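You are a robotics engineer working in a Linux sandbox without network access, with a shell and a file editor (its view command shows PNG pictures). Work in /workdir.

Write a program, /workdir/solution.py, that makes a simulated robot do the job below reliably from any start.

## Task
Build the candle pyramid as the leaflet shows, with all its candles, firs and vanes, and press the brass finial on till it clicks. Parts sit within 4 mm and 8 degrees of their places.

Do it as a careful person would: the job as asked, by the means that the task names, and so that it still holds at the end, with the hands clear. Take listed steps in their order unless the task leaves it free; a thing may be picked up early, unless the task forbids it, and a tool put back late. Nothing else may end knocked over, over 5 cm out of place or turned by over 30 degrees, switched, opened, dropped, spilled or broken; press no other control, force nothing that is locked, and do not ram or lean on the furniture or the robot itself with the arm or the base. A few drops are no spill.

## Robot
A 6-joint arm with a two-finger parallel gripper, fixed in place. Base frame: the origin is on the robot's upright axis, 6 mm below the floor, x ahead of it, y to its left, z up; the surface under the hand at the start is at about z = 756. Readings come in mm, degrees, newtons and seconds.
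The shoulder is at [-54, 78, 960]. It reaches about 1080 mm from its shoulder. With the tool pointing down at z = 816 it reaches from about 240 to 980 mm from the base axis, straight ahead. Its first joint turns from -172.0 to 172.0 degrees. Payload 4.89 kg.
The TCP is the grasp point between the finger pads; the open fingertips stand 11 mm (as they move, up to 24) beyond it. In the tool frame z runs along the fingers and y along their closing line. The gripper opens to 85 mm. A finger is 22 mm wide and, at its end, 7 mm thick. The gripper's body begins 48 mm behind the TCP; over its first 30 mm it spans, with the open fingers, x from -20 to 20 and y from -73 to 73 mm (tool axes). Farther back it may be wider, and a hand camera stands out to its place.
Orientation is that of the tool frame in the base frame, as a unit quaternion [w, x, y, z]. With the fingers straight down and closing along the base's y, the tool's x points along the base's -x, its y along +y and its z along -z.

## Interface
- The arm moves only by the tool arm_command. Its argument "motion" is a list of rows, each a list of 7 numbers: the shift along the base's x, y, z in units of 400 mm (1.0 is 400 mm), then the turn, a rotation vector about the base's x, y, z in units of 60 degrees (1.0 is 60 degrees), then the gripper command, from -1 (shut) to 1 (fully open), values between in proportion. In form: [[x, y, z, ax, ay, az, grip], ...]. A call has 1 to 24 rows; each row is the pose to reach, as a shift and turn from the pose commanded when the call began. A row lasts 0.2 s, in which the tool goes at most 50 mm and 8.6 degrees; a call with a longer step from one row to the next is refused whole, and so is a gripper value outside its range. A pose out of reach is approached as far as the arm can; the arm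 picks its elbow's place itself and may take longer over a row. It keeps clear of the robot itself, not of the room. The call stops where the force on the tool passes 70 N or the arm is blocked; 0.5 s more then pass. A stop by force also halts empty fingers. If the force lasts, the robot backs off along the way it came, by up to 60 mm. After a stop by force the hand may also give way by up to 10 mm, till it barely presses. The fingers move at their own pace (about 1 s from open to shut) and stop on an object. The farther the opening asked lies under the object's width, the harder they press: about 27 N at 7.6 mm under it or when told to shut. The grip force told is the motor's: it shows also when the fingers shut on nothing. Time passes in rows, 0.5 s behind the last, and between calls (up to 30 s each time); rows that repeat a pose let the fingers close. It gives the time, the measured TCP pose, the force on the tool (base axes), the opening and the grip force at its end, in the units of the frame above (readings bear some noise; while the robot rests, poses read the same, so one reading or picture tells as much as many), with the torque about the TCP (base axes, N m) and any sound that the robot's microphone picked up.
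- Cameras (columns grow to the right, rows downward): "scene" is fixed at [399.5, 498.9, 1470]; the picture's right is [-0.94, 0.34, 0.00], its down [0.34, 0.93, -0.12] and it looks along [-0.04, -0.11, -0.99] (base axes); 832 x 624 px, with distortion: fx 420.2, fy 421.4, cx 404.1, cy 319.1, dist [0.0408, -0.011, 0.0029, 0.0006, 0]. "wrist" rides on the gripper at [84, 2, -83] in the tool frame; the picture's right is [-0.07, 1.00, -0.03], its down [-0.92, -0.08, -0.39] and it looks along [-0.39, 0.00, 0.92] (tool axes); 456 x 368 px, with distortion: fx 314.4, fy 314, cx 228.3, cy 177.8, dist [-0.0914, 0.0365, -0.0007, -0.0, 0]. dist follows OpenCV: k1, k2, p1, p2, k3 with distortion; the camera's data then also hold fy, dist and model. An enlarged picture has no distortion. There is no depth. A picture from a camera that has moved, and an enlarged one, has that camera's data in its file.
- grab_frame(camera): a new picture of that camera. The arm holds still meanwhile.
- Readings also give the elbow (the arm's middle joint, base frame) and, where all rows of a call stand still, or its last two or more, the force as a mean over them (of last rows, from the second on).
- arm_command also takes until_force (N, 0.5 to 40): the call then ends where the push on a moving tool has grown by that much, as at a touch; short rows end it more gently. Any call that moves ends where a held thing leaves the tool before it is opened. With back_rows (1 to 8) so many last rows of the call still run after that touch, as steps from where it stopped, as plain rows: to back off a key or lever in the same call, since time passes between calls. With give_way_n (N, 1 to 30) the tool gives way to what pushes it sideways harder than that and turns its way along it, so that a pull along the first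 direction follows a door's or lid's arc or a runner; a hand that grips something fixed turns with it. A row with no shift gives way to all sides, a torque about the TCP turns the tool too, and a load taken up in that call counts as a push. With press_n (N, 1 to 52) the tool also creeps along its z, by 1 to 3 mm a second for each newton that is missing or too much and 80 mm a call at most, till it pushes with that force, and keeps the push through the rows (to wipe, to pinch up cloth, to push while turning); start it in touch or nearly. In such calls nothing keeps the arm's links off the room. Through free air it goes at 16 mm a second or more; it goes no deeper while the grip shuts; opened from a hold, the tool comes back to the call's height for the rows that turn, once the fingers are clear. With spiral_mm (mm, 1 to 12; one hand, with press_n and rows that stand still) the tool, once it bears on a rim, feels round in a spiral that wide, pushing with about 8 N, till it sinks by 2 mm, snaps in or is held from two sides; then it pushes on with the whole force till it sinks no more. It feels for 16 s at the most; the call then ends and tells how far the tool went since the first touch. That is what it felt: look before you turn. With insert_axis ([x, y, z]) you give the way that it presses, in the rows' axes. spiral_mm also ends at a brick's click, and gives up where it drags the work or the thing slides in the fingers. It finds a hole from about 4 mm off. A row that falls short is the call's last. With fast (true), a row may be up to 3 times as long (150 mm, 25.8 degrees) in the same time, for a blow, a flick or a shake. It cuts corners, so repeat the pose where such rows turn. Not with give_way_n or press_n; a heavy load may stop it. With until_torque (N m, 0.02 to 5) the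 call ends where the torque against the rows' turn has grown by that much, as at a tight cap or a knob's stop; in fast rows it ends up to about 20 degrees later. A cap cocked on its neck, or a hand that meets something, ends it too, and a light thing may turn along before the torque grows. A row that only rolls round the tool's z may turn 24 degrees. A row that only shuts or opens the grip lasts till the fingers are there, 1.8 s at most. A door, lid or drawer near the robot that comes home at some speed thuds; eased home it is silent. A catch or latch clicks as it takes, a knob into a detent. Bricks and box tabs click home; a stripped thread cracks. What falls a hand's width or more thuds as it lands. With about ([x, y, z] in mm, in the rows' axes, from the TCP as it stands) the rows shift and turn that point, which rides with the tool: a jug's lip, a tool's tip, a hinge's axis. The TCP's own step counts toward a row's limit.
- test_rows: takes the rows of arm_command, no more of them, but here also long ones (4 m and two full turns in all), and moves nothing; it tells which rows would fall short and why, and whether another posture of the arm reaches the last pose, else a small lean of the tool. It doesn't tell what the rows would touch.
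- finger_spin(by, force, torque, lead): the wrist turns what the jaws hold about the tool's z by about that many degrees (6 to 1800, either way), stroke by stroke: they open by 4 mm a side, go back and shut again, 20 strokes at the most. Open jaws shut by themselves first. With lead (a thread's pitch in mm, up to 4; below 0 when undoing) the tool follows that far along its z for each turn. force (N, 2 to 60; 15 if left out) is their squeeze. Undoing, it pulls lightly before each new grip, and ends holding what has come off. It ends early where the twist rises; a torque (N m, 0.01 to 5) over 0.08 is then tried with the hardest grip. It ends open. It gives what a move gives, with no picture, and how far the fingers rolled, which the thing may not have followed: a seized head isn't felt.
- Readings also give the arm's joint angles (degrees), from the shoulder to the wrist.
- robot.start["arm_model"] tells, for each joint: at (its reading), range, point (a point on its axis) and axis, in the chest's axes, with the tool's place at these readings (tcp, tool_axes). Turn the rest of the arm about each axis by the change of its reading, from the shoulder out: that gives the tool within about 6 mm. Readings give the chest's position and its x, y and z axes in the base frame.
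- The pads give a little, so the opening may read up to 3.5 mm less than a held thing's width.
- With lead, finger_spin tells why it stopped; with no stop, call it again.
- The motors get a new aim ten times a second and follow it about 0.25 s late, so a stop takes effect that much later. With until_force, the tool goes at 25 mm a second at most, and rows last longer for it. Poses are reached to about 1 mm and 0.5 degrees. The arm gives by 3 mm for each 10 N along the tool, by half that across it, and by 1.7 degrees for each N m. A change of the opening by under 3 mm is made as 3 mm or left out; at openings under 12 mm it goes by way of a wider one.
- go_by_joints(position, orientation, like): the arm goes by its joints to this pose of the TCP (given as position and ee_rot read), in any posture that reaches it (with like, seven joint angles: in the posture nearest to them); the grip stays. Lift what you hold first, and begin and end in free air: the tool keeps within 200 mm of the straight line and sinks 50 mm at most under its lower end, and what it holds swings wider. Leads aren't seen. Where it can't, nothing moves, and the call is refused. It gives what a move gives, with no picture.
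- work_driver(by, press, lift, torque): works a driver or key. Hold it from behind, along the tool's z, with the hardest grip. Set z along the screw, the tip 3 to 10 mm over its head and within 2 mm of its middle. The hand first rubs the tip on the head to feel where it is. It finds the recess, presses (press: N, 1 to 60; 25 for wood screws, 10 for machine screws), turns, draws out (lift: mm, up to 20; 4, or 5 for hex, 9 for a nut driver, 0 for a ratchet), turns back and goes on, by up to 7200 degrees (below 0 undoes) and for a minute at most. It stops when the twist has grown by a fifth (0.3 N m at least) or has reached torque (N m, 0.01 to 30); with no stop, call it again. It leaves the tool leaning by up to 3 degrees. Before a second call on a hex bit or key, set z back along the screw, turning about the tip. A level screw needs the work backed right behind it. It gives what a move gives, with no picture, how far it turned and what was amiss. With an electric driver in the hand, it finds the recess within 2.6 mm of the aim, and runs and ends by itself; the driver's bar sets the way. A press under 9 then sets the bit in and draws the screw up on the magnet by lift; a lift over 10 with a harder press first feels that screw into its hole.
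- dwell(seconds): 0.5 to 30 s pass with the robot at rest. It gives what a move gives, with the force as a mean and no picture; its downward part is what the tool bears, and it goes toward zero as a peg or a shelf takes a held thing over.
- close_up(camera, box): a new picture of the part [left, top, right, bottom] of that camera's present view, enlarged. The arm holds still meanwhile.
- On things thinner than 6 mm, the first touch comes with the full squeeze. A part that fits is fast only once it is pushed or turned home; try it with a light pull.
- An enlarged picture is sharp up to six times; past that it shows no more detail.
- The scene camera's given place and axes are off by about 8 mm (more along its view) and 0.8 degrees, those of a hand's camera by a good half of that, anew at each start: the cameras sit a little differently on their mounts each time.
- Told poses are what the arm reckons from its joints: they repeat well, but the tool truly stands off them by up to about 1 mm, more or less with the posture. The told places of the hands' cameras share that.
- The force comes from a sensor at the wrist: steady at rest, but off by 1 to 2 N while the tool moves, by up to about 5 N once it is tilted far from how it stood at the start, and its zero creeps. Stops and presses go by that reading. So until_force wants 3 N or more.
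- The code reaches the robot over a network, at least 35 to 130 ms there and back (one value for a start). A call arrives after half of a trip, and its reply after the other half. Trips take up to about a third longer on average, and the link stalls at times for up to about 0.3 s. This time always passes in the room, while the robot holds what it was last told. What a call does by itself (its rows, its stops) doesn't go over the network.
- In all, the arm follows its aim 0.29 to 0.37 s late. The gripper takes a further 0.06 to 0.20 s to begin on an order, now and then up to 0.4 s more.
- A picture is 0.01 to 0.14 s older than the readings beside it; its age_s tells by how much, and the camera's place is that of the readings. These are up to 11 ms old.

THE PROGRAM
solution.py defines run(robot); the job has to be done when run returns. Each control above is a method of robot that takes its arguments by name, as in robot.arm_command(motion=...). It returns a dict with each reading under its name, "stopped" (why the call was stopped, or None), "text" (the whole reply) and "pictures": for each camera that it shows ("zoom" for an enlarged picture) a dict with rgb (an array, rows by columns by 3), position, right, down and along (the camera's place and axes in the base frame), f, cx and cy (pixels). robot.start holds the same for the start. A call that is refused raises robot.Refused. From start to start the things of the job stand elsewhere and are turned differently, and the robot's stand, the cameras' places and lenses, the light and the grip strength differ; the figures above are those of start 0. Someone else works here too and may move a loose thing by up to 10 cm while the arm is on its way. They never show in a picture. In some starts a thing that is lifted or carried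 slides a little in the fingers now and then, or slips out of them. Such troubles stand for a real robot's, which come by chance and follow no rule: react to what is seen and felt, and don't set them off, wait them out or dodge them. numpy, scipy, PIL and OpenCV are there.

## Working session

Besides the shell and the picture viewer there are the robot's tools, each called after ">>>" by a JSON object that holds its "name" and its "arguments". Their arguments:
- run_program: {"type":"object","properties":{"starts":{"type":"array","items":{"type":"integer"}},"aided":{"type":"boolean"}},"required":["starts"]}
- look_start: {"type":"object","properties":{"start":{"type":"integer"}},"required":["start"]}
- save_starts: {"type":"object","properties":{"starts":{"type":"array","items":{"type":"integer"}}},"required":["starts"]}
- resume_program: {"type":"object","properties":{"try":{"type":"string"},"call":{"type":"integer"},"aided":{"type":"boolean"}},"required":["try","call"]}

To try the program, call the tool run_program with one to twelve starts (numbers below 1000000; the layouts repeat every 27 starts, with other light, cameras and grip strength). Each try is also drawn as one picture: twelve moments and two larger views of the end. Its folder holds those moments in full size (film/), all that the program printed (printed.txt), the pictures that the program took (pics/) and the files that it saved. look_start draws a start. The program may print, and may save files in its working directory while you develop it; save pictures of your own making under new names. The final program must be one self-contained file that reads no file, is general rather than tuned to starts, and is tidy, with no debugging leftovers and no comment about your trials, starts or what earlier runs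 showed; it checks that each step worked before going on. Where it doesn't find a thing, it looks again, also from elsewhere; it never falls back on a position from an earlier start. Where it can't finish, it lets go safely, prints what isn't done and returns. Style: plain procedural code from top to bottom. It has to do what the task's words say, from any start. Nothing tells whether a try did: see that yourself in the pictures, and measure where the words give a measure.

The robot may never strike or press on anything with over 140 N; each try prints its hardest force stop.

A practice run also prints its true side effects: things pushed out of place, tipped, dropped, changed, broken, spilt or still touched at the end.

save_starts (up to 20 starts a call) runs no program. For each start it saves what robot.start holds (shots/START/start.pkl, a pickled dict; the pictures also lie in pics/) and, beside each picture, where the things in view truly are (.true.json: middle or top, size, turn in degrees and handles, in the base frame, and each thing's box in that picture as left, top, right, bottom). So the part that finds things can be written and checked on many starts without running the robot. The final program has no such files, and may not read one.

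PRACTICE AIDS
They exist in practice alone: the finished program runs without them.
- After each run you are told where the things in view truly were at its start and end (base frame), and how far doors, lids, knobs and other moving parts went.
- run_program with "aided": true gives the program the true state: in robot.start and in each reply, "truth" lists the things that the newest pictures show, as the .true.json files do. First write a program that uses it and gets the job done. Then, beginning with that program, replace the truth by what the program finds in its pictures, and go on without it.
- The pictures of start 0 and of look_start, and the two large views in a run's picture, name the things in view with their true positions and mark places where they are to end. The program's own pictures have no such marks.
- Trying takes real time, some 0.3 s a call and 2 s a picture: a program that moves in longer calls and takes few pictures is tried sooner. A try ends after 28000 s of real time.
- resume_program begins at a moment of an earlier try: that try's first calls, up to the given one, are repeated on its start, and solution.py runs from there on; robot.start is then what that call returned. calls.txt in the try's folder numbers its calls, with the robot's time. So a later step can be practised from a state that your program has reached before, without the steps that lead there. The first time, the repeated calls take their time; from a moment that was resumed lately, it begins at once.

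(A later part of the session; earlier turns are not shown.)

```bash
cd /workdir; cat src/75_look.py src/80_steps.py
```

```text
# ---------------------------------------------------------------- keeping track of things

# First guesses for a slide in the fingers: sideways, downward and turned about the closing line.
SLIDES = [(0, 0, 0), (0, 3, 0), (0, 7, 0), (0, 12, 0), (3, 1, 0), (-3, 1, 0), (0, 2, 5), (0, 2, -5), (0, 2, 13), (0, 2, -13)]
FAR_SLIDES = list(itertools.product((-5, 0, 5), range(-2, 15, 4), range(-45, 46, 9)))


def look(point, distance, yaw, aside=0.0):
    """Takes the hand camera to where it sees the point, farther off where things are in the way."""
    return travel_to_first((viewpoint(point, distance + extra, yaw + swing, aside=aside)
                            for extra in (0, 25, 50, 80, 120, 170) for swing in (0, 30, -30)), 20)


def heading(tool):
    return bearing(tool[:3, 1]) - 90


def close_views(things, yaw):
    """Enlarged pictures of the things from the left and from the right."""
    points = np.vstack([corners_of(thing) for thing in things])
    middle = (points.min(0) + points.max(0)) / 2
    distance = 175 + norm(points - middle).max()
    return [snap(points, 10) for aside in (-0.33, 0.33) if look(middle, distance, yaw, aside)]


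def refit(thing, views, slack, reach=3.0, frame=None):
    around = others(thing)
    found = judge(fit(thing, views, slack, reach, frame, around), views, around)
    log_fit(thing, found, views)  #DEV
    return found


def settle(thing, found):
    """Takes over a fitted pose if the pictures bear it out. The base takes along all that is built on it."""
    if found["merit"] > 0.3:
        change = found["pose"] @ inv(thing["pose"])
        for moved in built("base", *STEPS) if thing is S["base"] else [thing]:
            moved["pose"] = change @ moved["pose"]
        thing["merit"] = 1.0
    return found["merit"] > 0.3


def locate(thing, views):
    """Fits a thing closely, from several first guesses. Tells whether it is still about where it was."""
    around, middle = others(thing), middle_of(thing)
    flips = [turn_about(thing["shape"]["middle"], X * flip) for flip in ((0, 180) if thing["kind"] == "finial" else [0])]
    near = [shift(*offset) for offset in (0 * X, 3 * X, -3 * X, 3 * Y, -3 * Y, 3 * Z, -3 * Z)]
    far = [shift(*S["dice"].normal(0, 5, 3)) @ turn_about(middle, S["dice"].normal(0, 8, 3)) for _ in range(25)]
    for changes in (near, near + far):
        fits = [fit(dict(thing, pose=change @ thing["pose"] @ flip), views, (5, 5, 4, 8, 8, 8), around=around)
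                for change in changes for flip in flips]
        found = judge(max(fits, key=lambda one: one["support"]), views, around)
        if found["merit"] > 0.55:
            break
    log_fit(thing, found, views)  #DEV
    return settle(thing, found)


def measure(thing, yaw):
    return locate(thing, close_views([thing], yaw))


def forget(thing):
    """Strikes a part off the known things, so that it is searched for again. Returns its kind."""
    S["things"] = others(thing)
    S["lost"].append(dict(thing, sought=False))
    if S["held"] is thing:
        S["held"] = None
    return thing["kind"]


def look_round(point):
    """Wide pictures of the ground round a point from four sides, and the corners of that patch."""
    spot = carry(inv(S["ground"]), point) * [1, 1, 0]
    point, side = carry(S["ground"], spot), np.sign(posture(S["tool"])[0][0, 5] + 1e-6)
    set_grip(85)
    views = [snap() for offset in (-100 * side, 100 * side) for aside in (-0.25, 0.25)
             if look(point, 330, facing(point, offset), aside)]
    return views, np.maximum(spot[:2] - 190, TABLE[0]), np.minimum(spot[:2] + 190, TABLE[1])


def find_lost():
    """Searches round the places where things were last seen."""
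    for thing in S["lost"]:
        if not thing["sought"] and missing(thing["kind"]):
            views, low, high = look_round(middle_of(thing))
            search([thing["kind"]], views, low, high)
            log_search(thing["kind"], views)  #DEV
        thing["sought"] = True


def check_surroundings(thing, yaw):
    """Makes sure that the loose parts round this one stand where they are thought to, and finds those that don't."""
    if look(middle_of(thing), 320, yaw):
        view = snap()
        for part in loose(*STEPS):
            distance = norm(middle_of(part) - middle_of(thing))
            if part is not thing and distance < 220 and in_picture(view, project(view, corners_of(part))[0]).all():
                found = refit(part, [view], (2, 2, 1, 2, 2, 3))
                gone = found["shown"] > 20 and found["merit"] < 0.22
                vague = part["merit"] < 0.5 and distance < thing["shape"]["radius"] + 50
                if (gone or vague) and not measure(part, yaw):
                    forget(part)
    find_lost()


def hold_view():
    """An enlarged picture of the held part, with the tool's pose at which it was taken."""
    corners = corners_of(S["held"])
    return dict(snap(corners[carry(inv(S["tool"]), corners)[:, 2] > -30], 10), hand=S["tool"])


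def is_pinched(thing):
    low, high, _ = pinch(carry(inv(S["tool"]) @ thing["pose"], thing["shape"]["skin"]), 0, fingertip(S["width"]) + 1.5)
    return high - low > S["width"] - 2


def check_hold():
    """Finds how the held part sits in the fingers. A slide counts if it shows in this picture and not in the last."""
    thing, tool, view = S["held"], S["tool"], hold_view()
    last, around, frame = thing["view"], others(thing), shift(*carry(tool, Z * (fingertip(S["width"]) - 5)))
    frame[:3, :3] = np.c_[np.cross(tool[:3, 1], -way_out(tool)), tool[:3, 1], -way_out(tool)]

    def fit_from(x, z, pitch, slack, reach):
        start = frame @ shift(x, 0, z) @ turn(Y * pitch) @ inv(frame) @ thing["pose"]
        found = fit(dict(thing, pose=start), [view], slack, reach, frame, around)
        back = last["hand"] @ inv(tool)
        before = fit(dict(thing, pose=back @ found["pose"]), [last], (0.05, 1, 0.05, 1, 0.1, 1), 1, back @ frame, around)
        return dict(found, gain=found["support"] - before["support"])

    def score(found):
        slide = inv(frame) @ found["pose"] @ inv(thing["pose"]) @ frame
        rise = max(0, -slide[2, 3], (middle_of(found) - middle_of(thing))[2])
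        return found["support"] + 0.7 * found["gain"] - 0.02 * (abs(slide[0, 3]) + rise) - 0.2 * abs(slide[0, 2])

    best = firm = fit_from(0, 0, 0, (0.15, 1, 0.2, 2, 0.4, 3), 1.5)
    for guesses in (SLIDES, FAR_SLIDES):
        fits = [fit_from(x, z, pitch, (0.3 + 0.5 * abs(x), 1, 4, 2, 1 + abs(pitch), 2), 3.5) for x, z, pitch in guesses]
        slid = [found for found in fits if found["gain"] > firm["gain"] + 0.2 and found["support"] > firm["support"] + 0.07]
        best = max([best, *filter(is_pinched, slid)], key=score)
        if best is firm and firm["gain"] > -0.2:
            break
    log_hold(thing, firm, max(fits, key=score), best, [view, last])  #DEV
    if best["support"] < 0.25:
        raise Mishap(f"the {thing['kind']} can't be made out in the fingers")
    thing.update({"pose": best["pose"], "in hand": inv(tool) @ best["pose"], "view": view})


# ---------------------------------------------------------------- taking and placing parts

def go(goal):
    if not travel(goal):
        raise Mishap("the arm did not get to where it should")


def clear_of(thing, tool):
    """The pose on the way out from a grasp at which the fingertips are above the thing."""
    rise = corners_of(thing)[:, 2].max() + 15 - carry(tool, hand_corners(round(S["width"])))[:, 2].min()
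    return shift(*way_out(tool) * max(rise, 30)) @ tool


def pick(thing, chosen):
    """Takes the thing with the planned grasp and lifts it clear; one that is cocked in a hole is set straight first."""
    set_grip(chosen["width"] + PLAY, 0)
    go(drawn_in(clear_of(thing, thing["pose"] @ chosen["grasp"]), 3))
    if not settle(thing, refit(thing, [snap(corners_of(thing), 8)], (2, 2, 0.1, 0.2, 0.2, 1), 2)):
        raise Mishap(f"a {forget(thing)} is not where it was")
    grasp = thing["pose"] @ chosen["grasp"]
    if creep(shift(*way_out(grasp) * 16) @ grasp, 5, 6) or creep(grasp, 2, 5):
        raise Mishap(f"the fingers met something on the way to a {thing['kind']}")
    set_grip(chosen["width"] - 9, 2)
    if not -3.6 < S["width"] - chosen["width"] < 3:
        raise Mishap(f"the fingers did not close on the {thing['kind']} as they should")
    thing["in hand"] = inv(S["tool"]) @ thing["pose"]
    S["held"] = thing
    if "seat" in thing and thing["pose"][2, 2] > 0.95:
        seat = true_seat(thing["kind"], thing.pop("seat"))
        if norm(seat[:3, 3] - thing["pose"][:3, 3]) < 12:
            upright = turn_about(thing["pose"][:3, 3], np.degrees(np.cross(thing["pose"][:3, 2], Z)))
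            move(line(S["aim"], upright @ S["aim"], 2), touching=True)
    move(line(S["aim"], drawn_in(shift(z=22) @ S["aim"], 2), 5))


def release():
    """Opens the fingers and backs off from the part."""
    thing, S["held"] = S["held"], None
    set_grip(S["width"] + PLAY + 0.5, 2)
    away = drawn_in(clear_of(thing, S["aim"]), 2)
    free = drawn_in(shift(*way_out(S["aim"]) * 18) @ S["aim"], 2)
    move(line(S["aim"], free, 6) + line(free, away, 15))


def best_turn(thing, place):
    """Of the turns that leave the held part alike, the one in which the hand best brings it to the place."""
    turns = alike(thing["kind"])
    grasp, points = {"tool": inv(thing["in hand"]), "width": S["width"]}, near_obstacles(thing, place @ turns)
    for rise in (0, 2, 5):
        _, index = best_pose(shift(z=rise) @ place @ turns, grasp, points)
        if index is not None:
            return turns[index]
    raise Mishap(f"the {thing['kind']} sits too badly in the fingers to be placed")


def holding_at(pose, height=0.0):
    """The tool pose that has the held part this high over a pose."""
    return shift(z=height) @ pose @ inv(S["held"]["in hand"])


def offset_from(pose):
    """How far the held part is from a pose."""
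    return S["tool"][:3, 3] - holding_at(pose)[:3, 3]


def put_down(thing, spot):
    check_hold()
    spot = spot @ best_turn(thing, spot)
    go(holding_at(spot, 20))
    check_hold()
    if not creep(holding_at(spot, 3), 4, 4):
        creep(holding_at(spot, -1), 0.5, 3)
    release()


def sight_seat(kind, hover):
    """Fits what carries a kind of part to pictures taken to the left and the right of the hand's way down."""
    hosts = built(*{"crossbar": ("shaft", "pillar"), "finial": ("hub", "shaft")}.get(kind, SEATS[kind][:1]))
    size, views = S["held"]["shape"]["radius"], [[] for _ in hosts]
    below = [*(hover @ S["held"]["in hand"])[:2, 3], S["base"]["pose"][2, 3]]
    across = unit(hover[:3, 1] * [1, 1, 0]) * (35 + 0.4 * size)
    for side in sorted((across, -across), key=lambda way: way @ (hover - S["tool"])[:3, 3]):
        if travel_to_first((drawn_in(shift(*side + Z * rise) @ hover, 5) for rise in range(int(0.4 * size), 150, 15)), 14):
            for host, pictures in zip(hosts, views):
                pictures.append(snap([below], 50) if host is S["base"] else snap(corners_of(host), 6))
    seen = []
    for host, pictures in zip(hosts, views):
        slack = {"base": (2, 2, 0.7, 0, 0, 0.5), "turntable": (1, 1, 0.7, 0.3, 0.3, 15), "hub": (2, 2, 0.7, 4, 4, 15)}
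        seen.append(settle(host, refit(host, pictures, slack.get(host["kind"], (1, 1, 0.5, 1, 1, 0)))))
    if not any(seen):
        raise Mishap(f"the {kind}'s seat is not where it was")


def ease_off(rise):
    """Takes the push off what the hand bears on, and rises that much more."""
    move(line(S["aim"], shift(z=max(0, (S["tool"] - S["aim"])[2, 3] + rise)) @ S["aim"], 6), 0, touching=True)


def feel_down(seat, step, unloaded, firm):
    """Lowers the held part step by step, giving way sideways, till it bears with that force or is past its seat."""
    eased = 0
    for _ in range(60):
        push = S["force"] - unloaded
        bears, rubs = push[2] > firm, norm(push[:2]) > 1.3
        eased = eased + 1 if bears else 0
        if bears and not rubs or eased > 3 or offset_from(seat)[2] < -3:
            break
        move([shift(*np.clip(0.15 * push[:2], -1, 1) * rubs, 0 if bears else -step) @ S["aim"]], 0, touching=True)
    return offset_from(seat)


def work_in(seat, depth):
    """Lowers the held part into its seat. Where it lands on a rim, it is tried at the likeliest place beside."""
    grid = np.stack(np.meshgrid(*[np.arange(-4, 4.1, 0.2)] * 2, [0]), -1).reshape(-1, 3)
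    offsets, even = carry(turn(Z * heading(S["tool"])), grid), 1 / (1 + norm(grid / [1.2, 0.8, 1]) ** 2)
    odds, gate, step = even, depth, np.clip(depth / 8, 1.2, 2.5)
    if creep(holding_at(seat, depth + 4), 5, 5):
        move([shift(z=4) @ S["aim"]])
        gate = offset_from(seat)[2] - 4
    unloaded = S["force"]
    for _ in range(16):
        aim = shift(*offsets[odds.argmax()]) @ seat
        move([holding_at(aim, gate + 3.5), holding_at(aim, gate + 1.5)])
        offset = feel_down(seat, step, unloaded, 3)
        if 2.5 < offset[2] < min(depth, 14) - 4:
            offset = feel_down(seat, step, unloaded, 7)
        log("insert", S["held"]["kind"], grid[odds.argmax(), :2], "got", carry(turn(-Z * heading(S["tool"])), offset))  #DEV
        if offset[2] < max(3, 0.4 * min(depth, 14)):
            return
        log_pic(S["held"], "stuck")  #DEV
        odds = (even if offset[2] < gate - 4 else odds) * (1 - 0.97 * np.exp(-(norm((offsets - offset)[:, :2]) / 0.7) ** 4))
        gate = offset[2]
        ease_off(3.5)
    raise Mishap(f"the {S['held']['kind']} did not go in")


def insert(thing, number):
    """Brings the held part over its seat and lowers it till it is home."""
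    kind, depth = thing["kind"], SEATS[thing["kind"]][2] * S["scale"]
    check_hold()
    spin = best_turn(thing, seat_pose(kind, number))
    sight_seat(kind, holding_at(seat_pose(kind, number) @ spin, depth + (45 if kind in ("hub", "turntable") else 15)))
    seat = seat_pose(kind, number) @ spin
    go(holding_at(seat, depth + 18))
    check_hold()
    S["clicked"] = False
    work_in(seat, depth)
    ease_off(-0.3)
    thing.update(built=True, seat=number)
    release()


def check_seated(thing):
    """Looks whether the part sits in its place; if not, it counts as loose again."""
    kind, hubs = thing["kind"], built("hub") if thing["kind"] == "vane" else []
    views = close_views([thing, *hubs], heading(S["tool"]))
    seen = [locate(one, views) for one in (*hubs, thing)][-1]
    seat, anchor = true_seat(kind, thing["seat"]), 0 * Z if kind == "vane" else thing["shape"]["middle"]
    off = carry(thing["pose"], anchor) - carry(seat, anchor)
    tilt = abs(wrap(angle_between(thing["pose"][:3, 2], seat[:3, 2]), 180))
    log("seated", kind, (off @ seat[:3, :3]).round(2), "tilt %.1f" % tilt, "yaw %.1f" % bearing((inv(S["base"]["pose"]) @ thing["pose"])[:3, 0]))  #DEV
    if not seen or norm(off) > 3.5 or tilt > 7:
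        thing["built"] = False
        raise Mishap(f"the {kind if seen else forget(thing)} is not in its place")


def add_part(kind):
    """Brings one part of this kind into the pyramid, or at least to where it can be taken better."""
    find_lost()
    if not loose(kind):
        set_grip(85)
        search(STEPS, overview(S["ground"]), *TABLE)
    for thing in sorted(loose(kind), key=lambda part: (part.get("tries", 0), abs(part["pose"][2, 2]))):
        chosen = plan_part(thing)
        if chosen:
            break
    if not loose(kind):
        raise Mishap(f"no {kind} can be found")
    thing["tries"] = thing.get("tries", 0) + 1
    yaw = heading(thing["pose"] @ chosen["grasp"]) if chosen else facing(middle_of(thing), S["dice"].uniform(-100, 100))
    check_surroundings(thing, yaw)
    if not measure(thing, yaw):
        raise Mishap(f"a {forget(thing)} is not where it was")
    chosen = plan_part(thing)
    if not chosen:
        raise Mishap(f"the {kind} can't be taken where it is")
    log_plan(thing, chosen)  #DEV
    pick(thing, chosen)
    if "seat" in chosen:
        insert(thing, chosen["seat"])
        check_seated(thing)
    else:
        put_down(thing, chosen["spot"])
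        if not measure(thing, facing(middle_of(thing))):
            raise Mishap(f"the {forget(thing)} did not stay where it was put")


def press_finial():
    """Presses on the finial's point with a fingertip of the shut hand, harder step by step, till it clicks."""
    point = top_of(built("finial")[0])
    touch = shift(*point) @ pointing_down(facing(point)) @ shift(0, 3, -fingertip(0))
    set_grip(0, 2)
    go(shift(z=12) @ touch)
    unloaded = S["force"]
    if not creep(shift(z=-5) @ touch, 1.5, 4):
        raise Mishap("the fingers did not meet the finial")
    for _ in range(25):
        astray = (touch - S["tool"])[:3, 3]
        if S["clicked"] or (S["force"] - unloaded)[2] > 56 or astray[2] > 12:
            break
        move([shift(*0.7 * astray[:2], -2.5) @ S["aim"]], touching=True)
    ease_off(15)
    if not S["clicked"]:
        raise Mishap("the finial did not click")


def set_aside(thing):
    """Puts the held part down on a free spot, as it hangs in the fingers."""
    rest = resting(thing["kind"], shift(*-thing["pose"][:3, 3]) @ thing["pose"])
    spots = [spot for free in free_spots(thing, rest) for spot in free @ alike(thing["kind"]) if spot[2, 2] * rest[2, 2] >= 0]
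    grasp = {"tool": inv(thing["in hand"]), "width": S["width"]}
    for rise in (0, 5, 15, 40):
        _, index = best_pose(shift(z=rise) @ np.reshape(spots, (-1, 4, 4)), grasp, obstacles(thing))
        if index is not None and travel(holding_at(spots[index], rise + 30)):
            break
    creep(shift(z=S["ground"][2, 3] - S["aim"][2, 3]) @ S["aim"], 2, 4)
    release()


def recover():
    """Gets the hand empty and up in free air."""
    for _ in range(3):
        try:
            if S["held"]:
                move(climb(S["aim"], 70))
                set_aside(S["held"])
            else:
                set_grip(max(S["grip"], S["width"] + PLAY * (S["width"] > S["grip"] + 1)))
            move(climb(S["aim"], 50, way_out(S["aim"])))
            return
        except Mishap as trouble:
            print(f"While letting go, {trouble}.")


def finial_ready():
    """Whether the finial stands upright where the hand can take it once the vanes are on."""
    return any(finial["pose"][2, 2] > 0.98 and norm((finial["pose"] - S["base"]["pose"])[:2, 3]) > ROTOR_ROOM
               for finial in loose("finial"))


def persist(action, done, attempts):
    """Repeats an action till its work is done. Tells whether it is."""
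    S["setbacks"] = 0
    for _ in range(attempts):
        if done():
            break
        try:
            log_state(getattr(action, "args", ["press"])[0])  #DEV
            action()
            S["setbacks"] = 0
        except Mishap as trouble:
            print(f"Setback: {trouble}.")
            S["setbacks"] += 1
            recover()
    return done()


def build():
    """Does the leaflet's steps in their order, as far as they can be done."""
    for kind, count in STEPS.items():
        if kind in ("crossbar", "hub", "vane") and free_seats(kind):
            persist(functools.partial(add_part, "finial"), finial_ready, 3)
        if not persist(functools.partial(add_part, kind), lambda: not free_seats(kind), 2 * count + 4):
            return
    persist(press_finial, lambda: S["clicked"], 3)


def run(robot):
    start = robot.start
    S.update(robot=robot, lenses=start.get("pictures"), grip=85.0, held=None, things=[], lost=[], setbacks=0,
             clicked=False, dice=np.random.default_rng(0))
    if resumed(robot): return finish()  #DEV
    note(start)
    read_arm(start)
    S["aim"] = S["tool"]
    S["mount"] = S["told mount"] = inv(S["tool"]) @ camera_pose(start["pictures"]["wrist"])
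    if not survey():
        print("Not done: the pyramid's base was not found, so nothing is built.")
        return
    finish()


def finish():
    build()
    recover()
    undone = [kind for kind in STEPS if free_seats(kind)] or ["the finial's click"] * (not S["clicked"])
    print(f"Not done: {', '.join(undone)}." if undone else "The pyramid is built.")
```

```bash
cd /workdir; cat src/40_fit.py src/45_search.py src/50_survey.py
```

```text
# ---------------------------------------------------------------- fitting shapes to pictures

def hidden(view, points, things):
    """Which of the points the things or the fingers hide from the camera."""
    eye = view["eye"][:3, 3]
    covered = np.zeros(len(points), bool)
    sights = unit(points - eye)
    for thing in [*things, {"pose": view["tool"], "shape": hand_shape(round(view["width"] * 2) / 2)}]:
        shape, offset = thing["shape"], middle_of(thing) - eye
        near = ~covered & (offset @ offset - (sights @ offset) ** 2 < shape["radius"] ** 2)
        if near.any():
            planes = (shape["planes"] @ inv(thing["pose"])).astype(np.float32)
            here = points[near].astype(np.float32) @ planes[:, :3].T + (planes[:, 3] + np.float32(0.15))
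            rise = (eye - points[near]).astype(np.float32) @ planes[:, :3].T
            crossing = -here / np.where(rise == 0, np.float32(1e-9), rise)
            enters = np.maximum.reduceat(np.where(rise < 0, crossing, 0), shape["pieces"], 1)
            leaves = np.minimum.reduceat(np.where(rise >= 0, crossing, 1), shape["pieces"], 1)
            covered[near] = (enters < leaves).any(1)
    return covered


def visible_edges(view, thing, around, most=260):
    """Indices of the thing's edge points that show in the picture, and how surely each shows."""
    shape = thing["shape"]
    to_eye = carry(inv(thing["pose"]), view["eye"][:3, 3]) - shape["points"]
    front = np.einsum("ijk,ik->ij", shape["faces"], to_eye) > 0
    outline = front[:, 0] != front[:, 1]
    chosen = np.flatnonzero(outline | front[:, 0] & (shape["sharp"] | shape["rim"]))
    spots, depth = project(view, carry(thing["pose"], shape["points"][chosen]))
    seen = in_picture(view, spots) & (depth > 20)
    chosen, depth = chosen[seen], depth[seen]
    pixels = shape["lengths"][chosen] * norm(np.cross(shape["along"][chosen], unit(to_eye[chosen]))) * view["f"] / depth
    chosen = chosen[np.diff(np.floor(np.r_[0, pixels.cumsum()] / max(2.0, pixels.sum() / most))) > 0]
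    chosen = chosen[~hidden(view, carry(thing["pose"], shape["points"][chosen]), [thing, *around])]
    return chosen, np.where(outline | shape["rim"], 1.0, 0.5)[chosen]


def slopes(view):
    """The picture as brightness and two colour differences, and its slopes to the right and downward."""
    if "slopes" not in view:
        mix = np.float32([[0.33, 0.34, 0.33], [0.9, -0.9, 0], [0.4, 0.4, -0.8]])
        image = cv2.GaussianBlur(view["rgb"].astype(np.float32) @ mix.T, (0, 0), 0.6 if view["f"] < 600 else 1.0)
        view["slopes"] = image, cv2.Sobel(image, -1, 1, 0) / 8, cv2.Sobel(image, -1, 0, 1) / 8
    return view["slopes"]


def find_edges(view, points, along, reach):
    """For each edge point, the clearest picture edges beside it: their offsets (mm) along a normal and their clarity."""
    image, right, down = slopes(view)
    spots, depth = project(view, points)
    normal = unit(np.cross(points - view["eye"][:3, 3], along))
    across = (normal @ view["eye"][:3, :3])[:, :2]
    pixel = depth * norm(across) / view["f"]
    across = unit(across).astype(np.float32)[:, None]
    span = int(np.clip(reach / np.median(pixel), 3, 70)) + 1
    steps = np.arange(-span, span + 1)
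    places = spots[:, None] + steps[:, None] * across
    gx, gy = sample(right, places), sample(down, places)
    slope = norm(gx * across[..., :1] + gy * across[..., 1:])
    sideways = norm(gy * across[..., :1] - gx * across[..., 1:])
    before, at, after = slope[:, :-2], slope[:, 1:-1], slope[:, 2:]
    strength = np.maximum(at - 1.5 * sideways[:, 1:-1], 0) * (at > before) * (at >= after)
    strength /= 1.5 + 0.03 * sample(image, places[:, span - 3:span + 4:2])[..., 0].mean(1, keepdims=True)
    offsets = (steps[1:-1] + np.clip((after - before) / 2 / np.maximum(2 * at - before - after, 1e-6), -1, 1))
    best = np.argsort(-strength, 1)[:, :5]
    strength = np.take_along_axis(strength, best, 1)
    return normal, np.take_along_axis(offsets, best, 1) * pixel[:, None], strength ** 2 / (1 + strength ** 2), pixel


def gather_edges(thing, views, edges, reach):
    rows = []
    for view, (chosen, trust) in zip(views, edges):
        if len(chosen) > 5:
            points = carry(thing["pose"], thing["shape"]["points"][chosen])
            along = thing["shape"]["along"][chosen] @ thing["pose"][:3, :3].T
            rows.append((points, trust / max(1, len(chosen) / 60), *find_edges(view, points, along, reach)))
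    return [np.concatenate(column) for column in zip(*rows)]


def fit(thing, views, slack=(5, 5, 5, 8, 8, 8), reach=3.0, frame=None, around=(), growth=0.0):
    """A copy of the thing, moved so that its edges lie on those in the pictures.

    slack says how far it may be off along and about the axes of the frame; growth does so for its size.
    The copy's "support" is the share of its visible edges that were found.
    """
    frame = shift(*middle_of(thing)) if frame is None else frame
    stiffness = 1 / np.maximum(np.r_[slack[:3], np.radians(slack[3:]), growth], 1e-6) ** 2
    start, found, change = thing["pose"], dict(thing, support=0.0, shown=0.0), np.zeros(7)
    reaches = [r for r in reach / 1.7 ** np.arange(6) if r > 0.6] + [0.5, 0.5]
    for stage, tolerance in enumerate(reaches):
        if stage % 2 == 0:
            edges = [visible_edges(view, found, around) for view in views]
        columns = gather_edges(found, views, edges, 1.6 * tolerance)
        if not columns:
            return dict(thing, support=0.0, shown=0.0)
        points, trust, normal, offsets, clarity, pixel = columns
        local, normal = carry(inv(frame), points) - change[:3], normal @ frame[:3, :3]
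        jacobian = np.c_[normal, np.cross(local, normal), (local * normal).sum(1)]
        width, step, rows = np.hypot(0.6 * tolerance, 0.7 * pixel)[:, None], np.zeros(7), np.arange(len(points))
        for _ in range(4):
            merit = clarity / (1 + ((offsets - (jacobian @ step)[:, None]) / width) ** 2 / 2) ** 2
            best = merit.argmax(1)
            weight = trust * merit[rows, best] / (0.3 ** 2 + (0.7 * pixel) ** 2)
            step = np.linalg.solve(jacobian.T * weight @ jacobian + np.diag(stiffness),
                                   jacobian.T * weight @ offsets[rows, best] - stiffness * change)
        change += step
        moved = shift(*change[:3]) @ turn(np.degrees(change[3:6])) @ np.diag([*[1 + change[6]] * 3, 1])
        found.update(pose=frame @ moved @ inv(frame) @ start, shown=trust.sum(),
                     support=trust @ merit[rows, best] / trust.sum())
    return found


def calibrate(views):
    """Finds how the hand camera truly sits from points that several pictures share, and returns those points."""
    sift = cv2.SIFT_create(1500, contrastThreshold=0.01, enable_precise_upscale=True)
    rays, marks = [], []
    for view in views:
        keys, descriptions = sift.detectAndCompute(cv2.cvtColor(view["rgb"], cv2.COLOR_RGB2GRAY), None)
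        rays.append(ring((np.reshape([key.pt for key in keys], (-1, 2)) - view["centre"]) / view["f"], 1))
        marks.append(descriptions)
    pairs, sights = [], []
    for i, j in itertools.combinations([k for k in range(len(views)) if len(rays[k]) > 10], 2):
        matches = [a for a, b in cv2.BFMatcher().knnMatch(marks[i], marks[j], k=2) if a.distance < 0.7 * b.distance]
        for match in sorted(matches, key=lambda m: m.distance)[:200]:
            pairs.append((i, j))
            sights.append((rays[i][match.queryIdx], rays[j][match.trainIdx]))
    pairs, sights, tools = np.array(pairs), unit(np.array(sights)), np.array([view["tool"] for view in views])

    def mount(change):
        return S["told mount"] @ shift(*change[:3]) @ turn(change[3:] / 6)

    def meet(change):
        eyes = (tools @ mount(change))[pairs]
        a, b = np.einsum("npij,npj->pni", eyes[..., :3, :3], sights)
        gap, normal = eyes[:, 1, :3, 3] - eyes[:, 0, :3, 3], np.cross(a, b)
        miss = 400 * (normal * gap).sum(1) / np.maximum(np.hypot(norm(np.cross(gap, a)), norm(np.cross(gap, b))), 1)
        distance = (np.cross(gap, b) * normal).sum(1) / np.maximum(norm(normal), 1e-6) ** 2
        return miss, eyes[:, 0, :3, 3] + a * distance[:, None], norm(normal)

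    change = np.zeros(6)
    for limit, spread_px in ((20, 3), (4, 0.7), (1.2, 0.3)):
        miss, points, parallax = meet(change)
        good = (abs(miss) < limit) & (abs(points[:, 2] - TABLE_HEIGHT - 80) < 140) & (parallax > 0.15)
        pairs, sights = pairs[good], sights[good]
        change = least_squares(lambda c: np.r_[meet(c)[0], c / 30], change, loss="cauchy", f_scale=spread_px).x
    S["mount"] = mount(change)
    for view in views:
        view["eye"] = view["tool"] @ S["mount"]
    return meet(change)[1]


# ---------------------------------------------------------------- searching pictures for things

CELL = 2.5
LEVELS = np.r_[-8:44:4, 44:165:8]  # heights over the mat at which the pictures are laid on one another


def likeness(view, colour):
    """How well each pixel matches one of the kit's colours, from 0 to 1. Brass must also outshine what is round it."""
    if colour not in view:
        pale, deep, tolerance = map(np.float32, COLOURS[colour])
        logs = np.log(view["rgb"] + np.float32(6))
        offset = logs[..., [0, 2]] - logs[..., 1:2] - pale
        share = np.clip(offset @ (deep - pale) / ((deep - pale) @ (deep - pale)), 0, 1)
        match = 1 / (1 + (norm(offset - share[..., None] * (deep - pale)) / tolerance) ** 4)
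        if colour == "brass":
            yellow, shrink = cv2.subtract(view["rgb"][..., 1], view["rgb"][..., 2]), view["distance"] / view["f"] / 2.2
            usual = cv2.medianBlur(cv2.resize(yellow, None, fx=shrink, fy=shrink, interpolation=cv2.INTER_AREA), 21)
            match *= np.clip((np.float32(yellow) - cv2.resize(usual, yellow.shape[::-1])) / 35, 0, 1)
        view[colour] = np.uint8(255 * match)
    return view[colour] / np.float32(255)


def clues(view):
    """Per pixel: whether it is free of the fingers, its edges by their doubled compass angle, and its colour matches."""
    if "clues" not in view:
        image, gx, gy = slopes(view)
        cos2, sin2 = (gx * gx - gy * gy).sum(-1), 2 * (gx * gy).sum(-1)
        angle, slope = np.arctan2(sin2, cos2) / 2, np.hypot(cos2, sin2) ** 0.5
        across = np.stack([np.cos(angle), np.sin(angle)], -1)
        spots = np.stack(np.indices(angle.shape)[::-1], -1)
        crest = (slope >= sample(slope, spots + across)) & (slope >= sample(slope, spots - across))
        strength = (slope * crest / (2.5 + 0.04 * cv2.blur(image[..., 0], (5, 5)))) ** 3
        normal = np.dstack([across, -((spots - view["centre"]) * across).sum(-1) / view["f"]])
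        normal = normal @ (inv(S["ground"]) @ view["eye"])[:3, :3].T
        compass = 2 * np.arctan2(normal[..., 1], normal[..., 0])
        blur = 1.6 * view["f"] / 330
        edges = np.dstack([np.cos(compass), np.sin(compass)]) * (strength / (1 + strength))[..., None]
        free = np.ones(angle.shape, np.uint8)
        for (low, high), side in itertools.product(finger_boxes(view["width"]), (1, -1)):
            corners = np.array(list(itertools.product(*zip(low - 1.5, high + 1.5)))) * [1, side, 1]
            cv2.fillConvexPoly(free, cv2.convexHull(project(view, carry(view["tool"], corners))[0].astype(np.int32)), 0)
        layers = [free, cv2.GaussianBlur(edges, (0, 0), blur) * 2.3 * blur, *(likeness(view, c) for c in COLOURS)]
        view["clues"] = (np.dstack(layers) * free[..., None]).astype(np.float32)
    return view["clues"]


def stack_clues(views, low, high, levels=LEVELS):
    """The mean of all pictures' clues for each level and each cell of a patch of the ground."""
    size = np.ceil((np.array(high) - low) / CELL).astype(int)
    total = np.zeros((len(levels), size[1], size[0], 3 + len(COLOURS)), np.float32)
    for view in views:
        lens = np.array([[view["f"], 0, view["centre"][0]], [0, view["f"], view["centre"][1]], [0, 0, 1]])
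        for layer, z in zip(total, levels):
            to_picture = lens @ (inv(view["eye"]) @ S["ground"] @ shift(*low, z))[:3, [0, 1, 3]] * [CELL, CELL, 1]
            layer += cv2.warpPerspective(clues(view), to_picture, size, flags=cv2.INTER_LINEAR | cv2.WARP_INVERSE_MAP)
        del view["clues"]
    total /= total[..., :1] + np.float32(0.2)
    cells = np.stack(np.indices(size[::-1])[::-1], -1) * CELL + low
    return {"maps": np.ascontiguousarray(np.moveaxis(total, -1, 0)), "levels": np.array(levels), "cells": cells,
            "frame": S["ground"]}


def correlate(stack, channel, points, weights):
    """For each cell, the weighted sum of one clue at the points, were their origin in that cell."""
    maps = stack["maps"][channel]
    rows, columns = maps.shape[1:]
    total = np.zeros((rows, columns), np.float32)
    levels = abs(points[:, 2:] - stack["levels"]).argmin(1)
    for (x, y), k, weight in zip(np.round(points[:, :2] / CELL).astype(int), levels, np.float32(weights)):
        total[max(0, -y):rows - max(0, y), max(0, -x):columns - max(0, x)] += (
            maps[k, max(0, y):rows + min(0, y), max(0, x):columns + min(0, x)] * weight)
    return total


def scan(stack, kind, rests, allowed, count, yaws):
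    """The likeliest poses of a kind of thing that rests in one of the given ways in the allowed cells."""
    shape = S["shapes"][kind]
    best, which, poses = np.zeros(allowed.shape, np.float32), np.zeros(allowed.shape, int), []
    skin = shape["skin"][np.linspace(0, len(shape["skin"]) - 1, 29).astype(int)]
    for rest in rests:
        upward = shape["faces"] @ rest[2, :3] > 0.05
        chosen = np.flatnonzero((upward[:, 0] != upward[:, 1]) | upward[:, 0] & (shape["sharp"] | shape["rim"]))
        lengths = (shape["lengths"] * (1 + shape["rim"]))[chosen].cumsum()
        chosen = chosen[np.searchsorted(lengths, np.arange(0.5, 47) / 47 * lengths[-1])]
        for yaw in yaws if kind not in ROUND or rest[2, 2] < 0.99 else [0]:
            pose = turn(Z * yaw) @ shift(*-carry(rest, shape["middle"])[:2]) @ rest
            points = carry(pose, shape["points"][chosen])
            compass = 2 * np.radians(bearing(pose[:3, :3] @ shape["along"][chosen].T) + 90)
            edges = correlate(stack, 1, points, np.cos(compass) / 47) + correlate(stack, 2, points, np.sin(compass) / 47)
            colour = correlate(stack, 3 + list(COLOURS).index(PAINT[kind]), carry(pose, skin), np.full(29, 1 / 29))
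            score = (edges + 0.1) * (colour + 0.1)
            which[score > best] = len(poses)
            best = np.maximum(best, score)
            poses.append(pose)
    best *= allowed
    peaks = sorted(zip(*np.nonzero((best == cv2.dilate(best, np.ones((7, 7)))) & (best > 0.04))), key=lambda at: -best[at])
    return [(best[at], stack["frame"] @ shift(*stack["cells"][at]) @ poses[which[at]]) for at in peaks[:count]]


def resting(kind, rotation):
    """The pose, so turned, in which the thing just touches the plane z = 0."""
    return shift(z=-carry(rotation, S["shapes"][kind]["corners"])[:, 2].min()) @ rotation


def lying_vane(roll):
    poses = [resting("vane", turn(Y * pitch) @ turn(X * roll)) for pitch in range(-15, 16)]
    return min(poses, key=lambda pose: carry(pose, [35, 0, 5])[2])


def rest_groups(kind):
    """The ways in which a kind of thing may rest, in groups from the usual to the rare."""
    if kind == "vane":
        return [[resting(kind, turn(Y * 3))], [lying_vane(roll) for roll in range(-90, 91, 22)],
                [lying_vane(roll) for roll in range(110, 251, 28)]]
    if kind in ROUND:
        tilts = [[0], [90, 103], [75, 60, 45, 25, 120]]
        return [[resting(kind, turn(Y * tilt)) for tilt in group] for group in tilts]
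    leaning = [turn(Y * (7 if kind == "crossbar" else 14)) @ turn(Z * spin) for spin in
               {"crossbar": (0,), "hub": (0, 30), "turntable": (0, 40, 80)}[kind]]
    over = {"crossbar": turn(X * 90), "hub": turn(Y * 90), "turntable": turn(Y * 147)}[kind]
    return [[np.eye(4)], [resting(kind, rotation) for rotation in leaning], [resting(kind, over)]]


def judge(thing, views, around):
    """Gives a fitted thing its merit, from 0 to 1, by its edges and its colour."""
    skin = thing["shape"]["skin"]
    points = carry(thing["pose"], skin[np.linspace(0, len(skin) - 1, 97).astype(int)])
    matches = [0.0]
    for view in views:
        spots = project(view, points)[0]
        seen = in_picture(view, spots)
        seen[seen] = ~hidden(view, points[seen], around)
        if seen.any():
            matches += list(sample(likeness(view, PAINT[thing["kind"]]), spots[None, seen])[0])
    edges = thing["support"] / FAINT.get(thing["kind"], 1) * min(1, thing["shown"] / 20)
    in_use = thing["built"] or S["held"] is not None
    return dict(thing, merit=edges * np.clip(np.mean(matches) / 0.6, 0.75 * in_use, 1))


def overlap(a, b):
    if norm(middle_of(a) - middle_of(b)) > a["shape"]["radius"] + b["shape"]["radius"]:
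        return False
    same = a["kind"] == b["kind"]
    return (depth_in(b, carry(a["pose"], a["shape"]["skin"][::3])) > (-3 if same else -0.5)).mean() > 0.33


def accept(guesses, enough):
    """Takes the best guesses for what is missing; one that has misled before counts for less."""
    merits = [guess["merit"] * 0.75 ** sum(overlap(guess, old) for old in S["lost"] if old["kind"] == guess["kind"])
              for guess in guesses]
    for merit, guess in sorted(zip(merits, guesses), key=lambda pair: -pair[0]):
        if merit > enough and missing(guess["kind"]) and not any(overlap(guess, known) for known in S["things"]):
            S["things"].append(guess)


def search(kinds, views, low, high):
    """Adds to the known things those that are missing, as far as the pictures show them on this patch of ground."""
    stack = stack_clues(views, low, high)
    cells = carry(S["ground"], np.dstack([stack["cells"], np.zeros(stack["cells"].shape[:2])]))
    edge, on_base = beyond_mat(cells), (abs(carry(inv(S["base"]["pose"]), cells)[..., :2]) < [115, 70]).all(-1)
    on_table = edge > -25
    for leaflet in loose("leaflet"):
        on_table &= (abs(carry(inv(level(leaflet["pose"])), cells)[..., :2] - [0, 200]) > 195).any(-1)
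    floors = [(0, edge < 25), (-MAT_THICKNESS, on_table), (BASE_THICKNESS, on_base)]
    guesses = []
    for rarity, enough in ((0, 0.45), (1, 0.4), (2, 0.3)):
        for kind in kinds:
            if missing(kind) and rarity < len(rest_groups(kind)):
                period = PERIOD.get(kind, 360) if rarity == 0 else 360
                yaws = np.arange(0, period, np.clip(200 // S["shapes"][kind]["radius"], 2, 10))
                scans = [found for height, allowed in floors if allowed.any() for found in scan(
                    stack, kind, shift(z=height * S["scale"]) @ rest_groups(kind)[rarity], allowed, 12, yaws)]
                fresh = [new_thing(kind, pose) for _, pose in sorted(scans, key=lambda found: -found[0])]
                fresh = [thing for thing in fresh if not any(overlap(thing, known) for known in S["things"])]
                guesses += [judge(fit(thing, views, (5, 5, 4, 10, 10, 10), around=S["things"]), views, S["things"])
                            for thing in fresh[:2 * missing(kind) + 2]]
        accept(guesses, enough)


def missing(kind):
    return STEPS.get(kind, 1) - sum(thing["kind"] == kind for thing in S["things"])


# ---------------------------------------------------------------- surveying the table

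TABLE_HEIGHT = 756.0  # roughly; the pictures give the true one
TABLE = (-450, -250), (450, 380)  # the corners of the ground round the mat's middle where parts may lie


def mat_guesses(view):
    """Poses where an orange plate lies in a blue mat on a table that is not blue, the likeliest first."""
    cell, cells = 8.0, np.arange(-140, 141)
    ground = np.stack([*np.meshgrid(cells * cell, cells * cell), np.full((len(cells),) * 2, TABLE_HEIGHT + 12)], -1)
    spots, _ = project(view, ground)
    colour = sample(view["rgb"], spots) + np.float32(8)
    seen = (in_picture(view, spots) & (norm(ground[..., :2]) > 220)).astype(np.float32)
    blue = np.clip(np.log(colour[..., 2] / colour[..., 0]), -1.0, 0.3) * seen
    x, y = np.meshgrid(*[np.arange(-52, 53) * cell] * 2)
    guesses = []
    for yaw in range(-180, 180, 3):
        cos, sin = np.cos(np.radians(yaw)), np.sin(np.radians(yaw))
        u, v = x * cos + y * sin, y * cos - x * sin
        mat, plate = np.maximum(abs(u) - 330, abs(v) - 148), np.maximum(abs(u - 10) - 105, abs(v - 42) - 62)
        means = []
        for zone in (plate < -8, (plate > 12) & (plate < 45), (mat < 0) & (plate > 12), (mat > 5) & (mat < 35)):
            kernel = (zone / zone.sum()).astype(np.float32)
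            share = cv2.filter2D(seen, -1, kernel, borderType=cv2.BORDER_CONSTANT)
            mean = cv2.filter2D(blue, -1, kernel, borderType=cv2.BORDER_CONSTANT) / np.maximum(share, 0.01)
            means.append(np.where(share > 0.45, mean, np.nan))
        score = np.nan_to_num(np.maximum(means[1] - means[0], 0) * np.maximum(means[2] - means[3], 0))
        best = np.unravel_index(score.argmax(), score.shape)
        guesses.append((np.sqrt(score[best]), shift(*ground[best] - 4 * Z) @ turn(Z * yaw)))
    distinct = []
    for score, pose in sorted(guesses, key=lambda guess: -guess[0]):
        if score > 0.2 and all(norm(pose[:3, 3] - other[:3, 3]) > 200 for _, other in distinct):
            distinct.append((score, pose))
    return distinct


def facing(point, offset=0.0):
    """The tool's heading at that point with its last joint turned by the offset."""
    return posture(shift(*point))[0][0, 0] + offset


def overview(mat):
    """Wide pictures of the mat and the table round it, each spot from three sides."""
    spots = [(-270, 140), (-240, -70), (0, -80), (240, -70), (280, 110)]
    if norm(carry(mat, [-270, 140, 0]) - S["tool"][:3, 3]) > norm(carry(mat, [280, 110, 0]) - S["tool"][:3, 3]):
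        spots.reverse()
    views, side = [], -np.sign(posture(S["tool"])[0][0, 5] + 1e-6)
    for offset in (115 * side, 0, -115 * side):
        for u, v in spots:
            target = carry(mat, [u, v, 0])
            if travel(viewpoint(target, 365, facing(target, offset))):
                views.append(snap())
        spots.reverse()
    return views


def base_views(middle):
    """Closer pictures of the base, with the hand leaning all ways."""
    views, side = [], -np.sign(posture(S["tool"])[0][0, 5] + 1e-6)
    for offset, lean in ((150, (0, -12)), (80, (0, 18)), (60, (18, -24)), (0, (0, 20)), (-60, (-18, -24)), (-80, (0, 18))):
        if travel(viewpoint(middle, 330, facing(middle, offset * side), (lean[0] * side, lean[1]))):
            views.append(snap([middle], 120))
    return views


def find_base(rough, points, wide, close):
    """Finds the base, which gives the kit's size and the height of the mat. Tells whether it is there."""
    local = carry(inv(rough), points)
    heights = local[(abs(local[:, :2] - [12, 42]) < [95, 50]).all(1), 2]
    if len(heights) < 10:
        return False
    make_shapes(0.96)
    S["ground"] = rough @ shift(z=np.median(heights))
    stack = stack_clues(wide, (-180, -110), (200, 190), [0])
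    guesses = scan(stack, "base", [np.eye(4)], np.ones(stack["cells"].shape[:2]), 3, range(-12, 13, 2))
    fits = [fit(new_thing("base", pose), wide + close, (9, 9, 9, 0, 0, 5), 6, pose, growth=0.05) for _, pose in guesses]
    base = max(fits, key=lambda thing: thing["support"], default={"support": 0})
    if base["support"] < 0.35:
        return False
    make_shapes(0.96 * norm(base["pose"][:3, 0]))
    S["base"] = dict(new_thing("base", level(base["pose"])), built=True)
    S["ground"] = S["base"]["pose"] @ shift(z=-BASE_THICKNESS * S["scale"])
    S["things"] = [S["base"]]
    return True


def find_furniture(views):
    """Finds the mat, whose middle becomes the origin of the ground, the racks on it and the leaflet behind it."""
    stack = stack_clues(views, (-480, -330), (480, 400), [0, 7, 13, *range(30, 250, 20)])
    blue, score = 3 + list(COLOURS).index("blue"), 0
    for side in (-1, 1):
        x, y = np.array(MAT) * S["scale"] - MAT_BORDER + 4 * side
        band = spread(ring(oblong(-x, x, -y, y), 0), np.roll(ring(oblong(-x, x, -y, y), 0), -1, 0), 8)[0]
        score -= correlate(stack, blue, band, np.full(len(band), side))
    score[norm(stack["cells"]) > 110] = -np.inf
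    S["ground"] = S["ground"] @ shift(*stack["cells"].reshape(-1, 2)[score.argmax()])
    edge = beyond_mat(carry(stack["frame"], np.dstack([stack["cells"], np.zeros(score.shape)])))
    behind = (edge > 0) & (stack["cells"][..., 1] > 100)
    guesses = [fit(new_thing("leaflet", pose), views, (9, 9, 2, 0.5, 0, 3), 8, level(pose))
               for _, pose in scan(stack, "leaflet", [shift(z=-4) @ turn(X * 60)], behind, 5, range(-16, 17))]
    guesses += [fit(new_thing(kind, pose @ shift(along)), views, (5, 5, 0.3, 0, 0, 4), around=S["things"]) for kind in RACKS
                for _, pose in scan(stack, kind, [np.eye(4)], edge < -35, 9, range(76, 105, 2)) for along in (-7, 0, 7)]
    accept([judge(guess, views, []) for guess in guesses], 0.2)


def survey():
    """Finds the base, the furniture round it and the parts. Tells whether the base was found."""
    for swing in (0, 40, -80):
        if swing:
            travel(turn_about(S["shoulder"], Z * swing) @ S["tool"])
        for _, rough in mat_guesses(snap(camera="scene"))[:2]:
            wide, close = overview(rough), base_views(carry(rough, [12, 42, 17]))
            if len(wide + close) > 8 and find_base(rough, calibrate(wide + close), wide, close):
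                find_furniture(wide)
                search(STEPS, wide, *TABLE)
                return True
    return False
```

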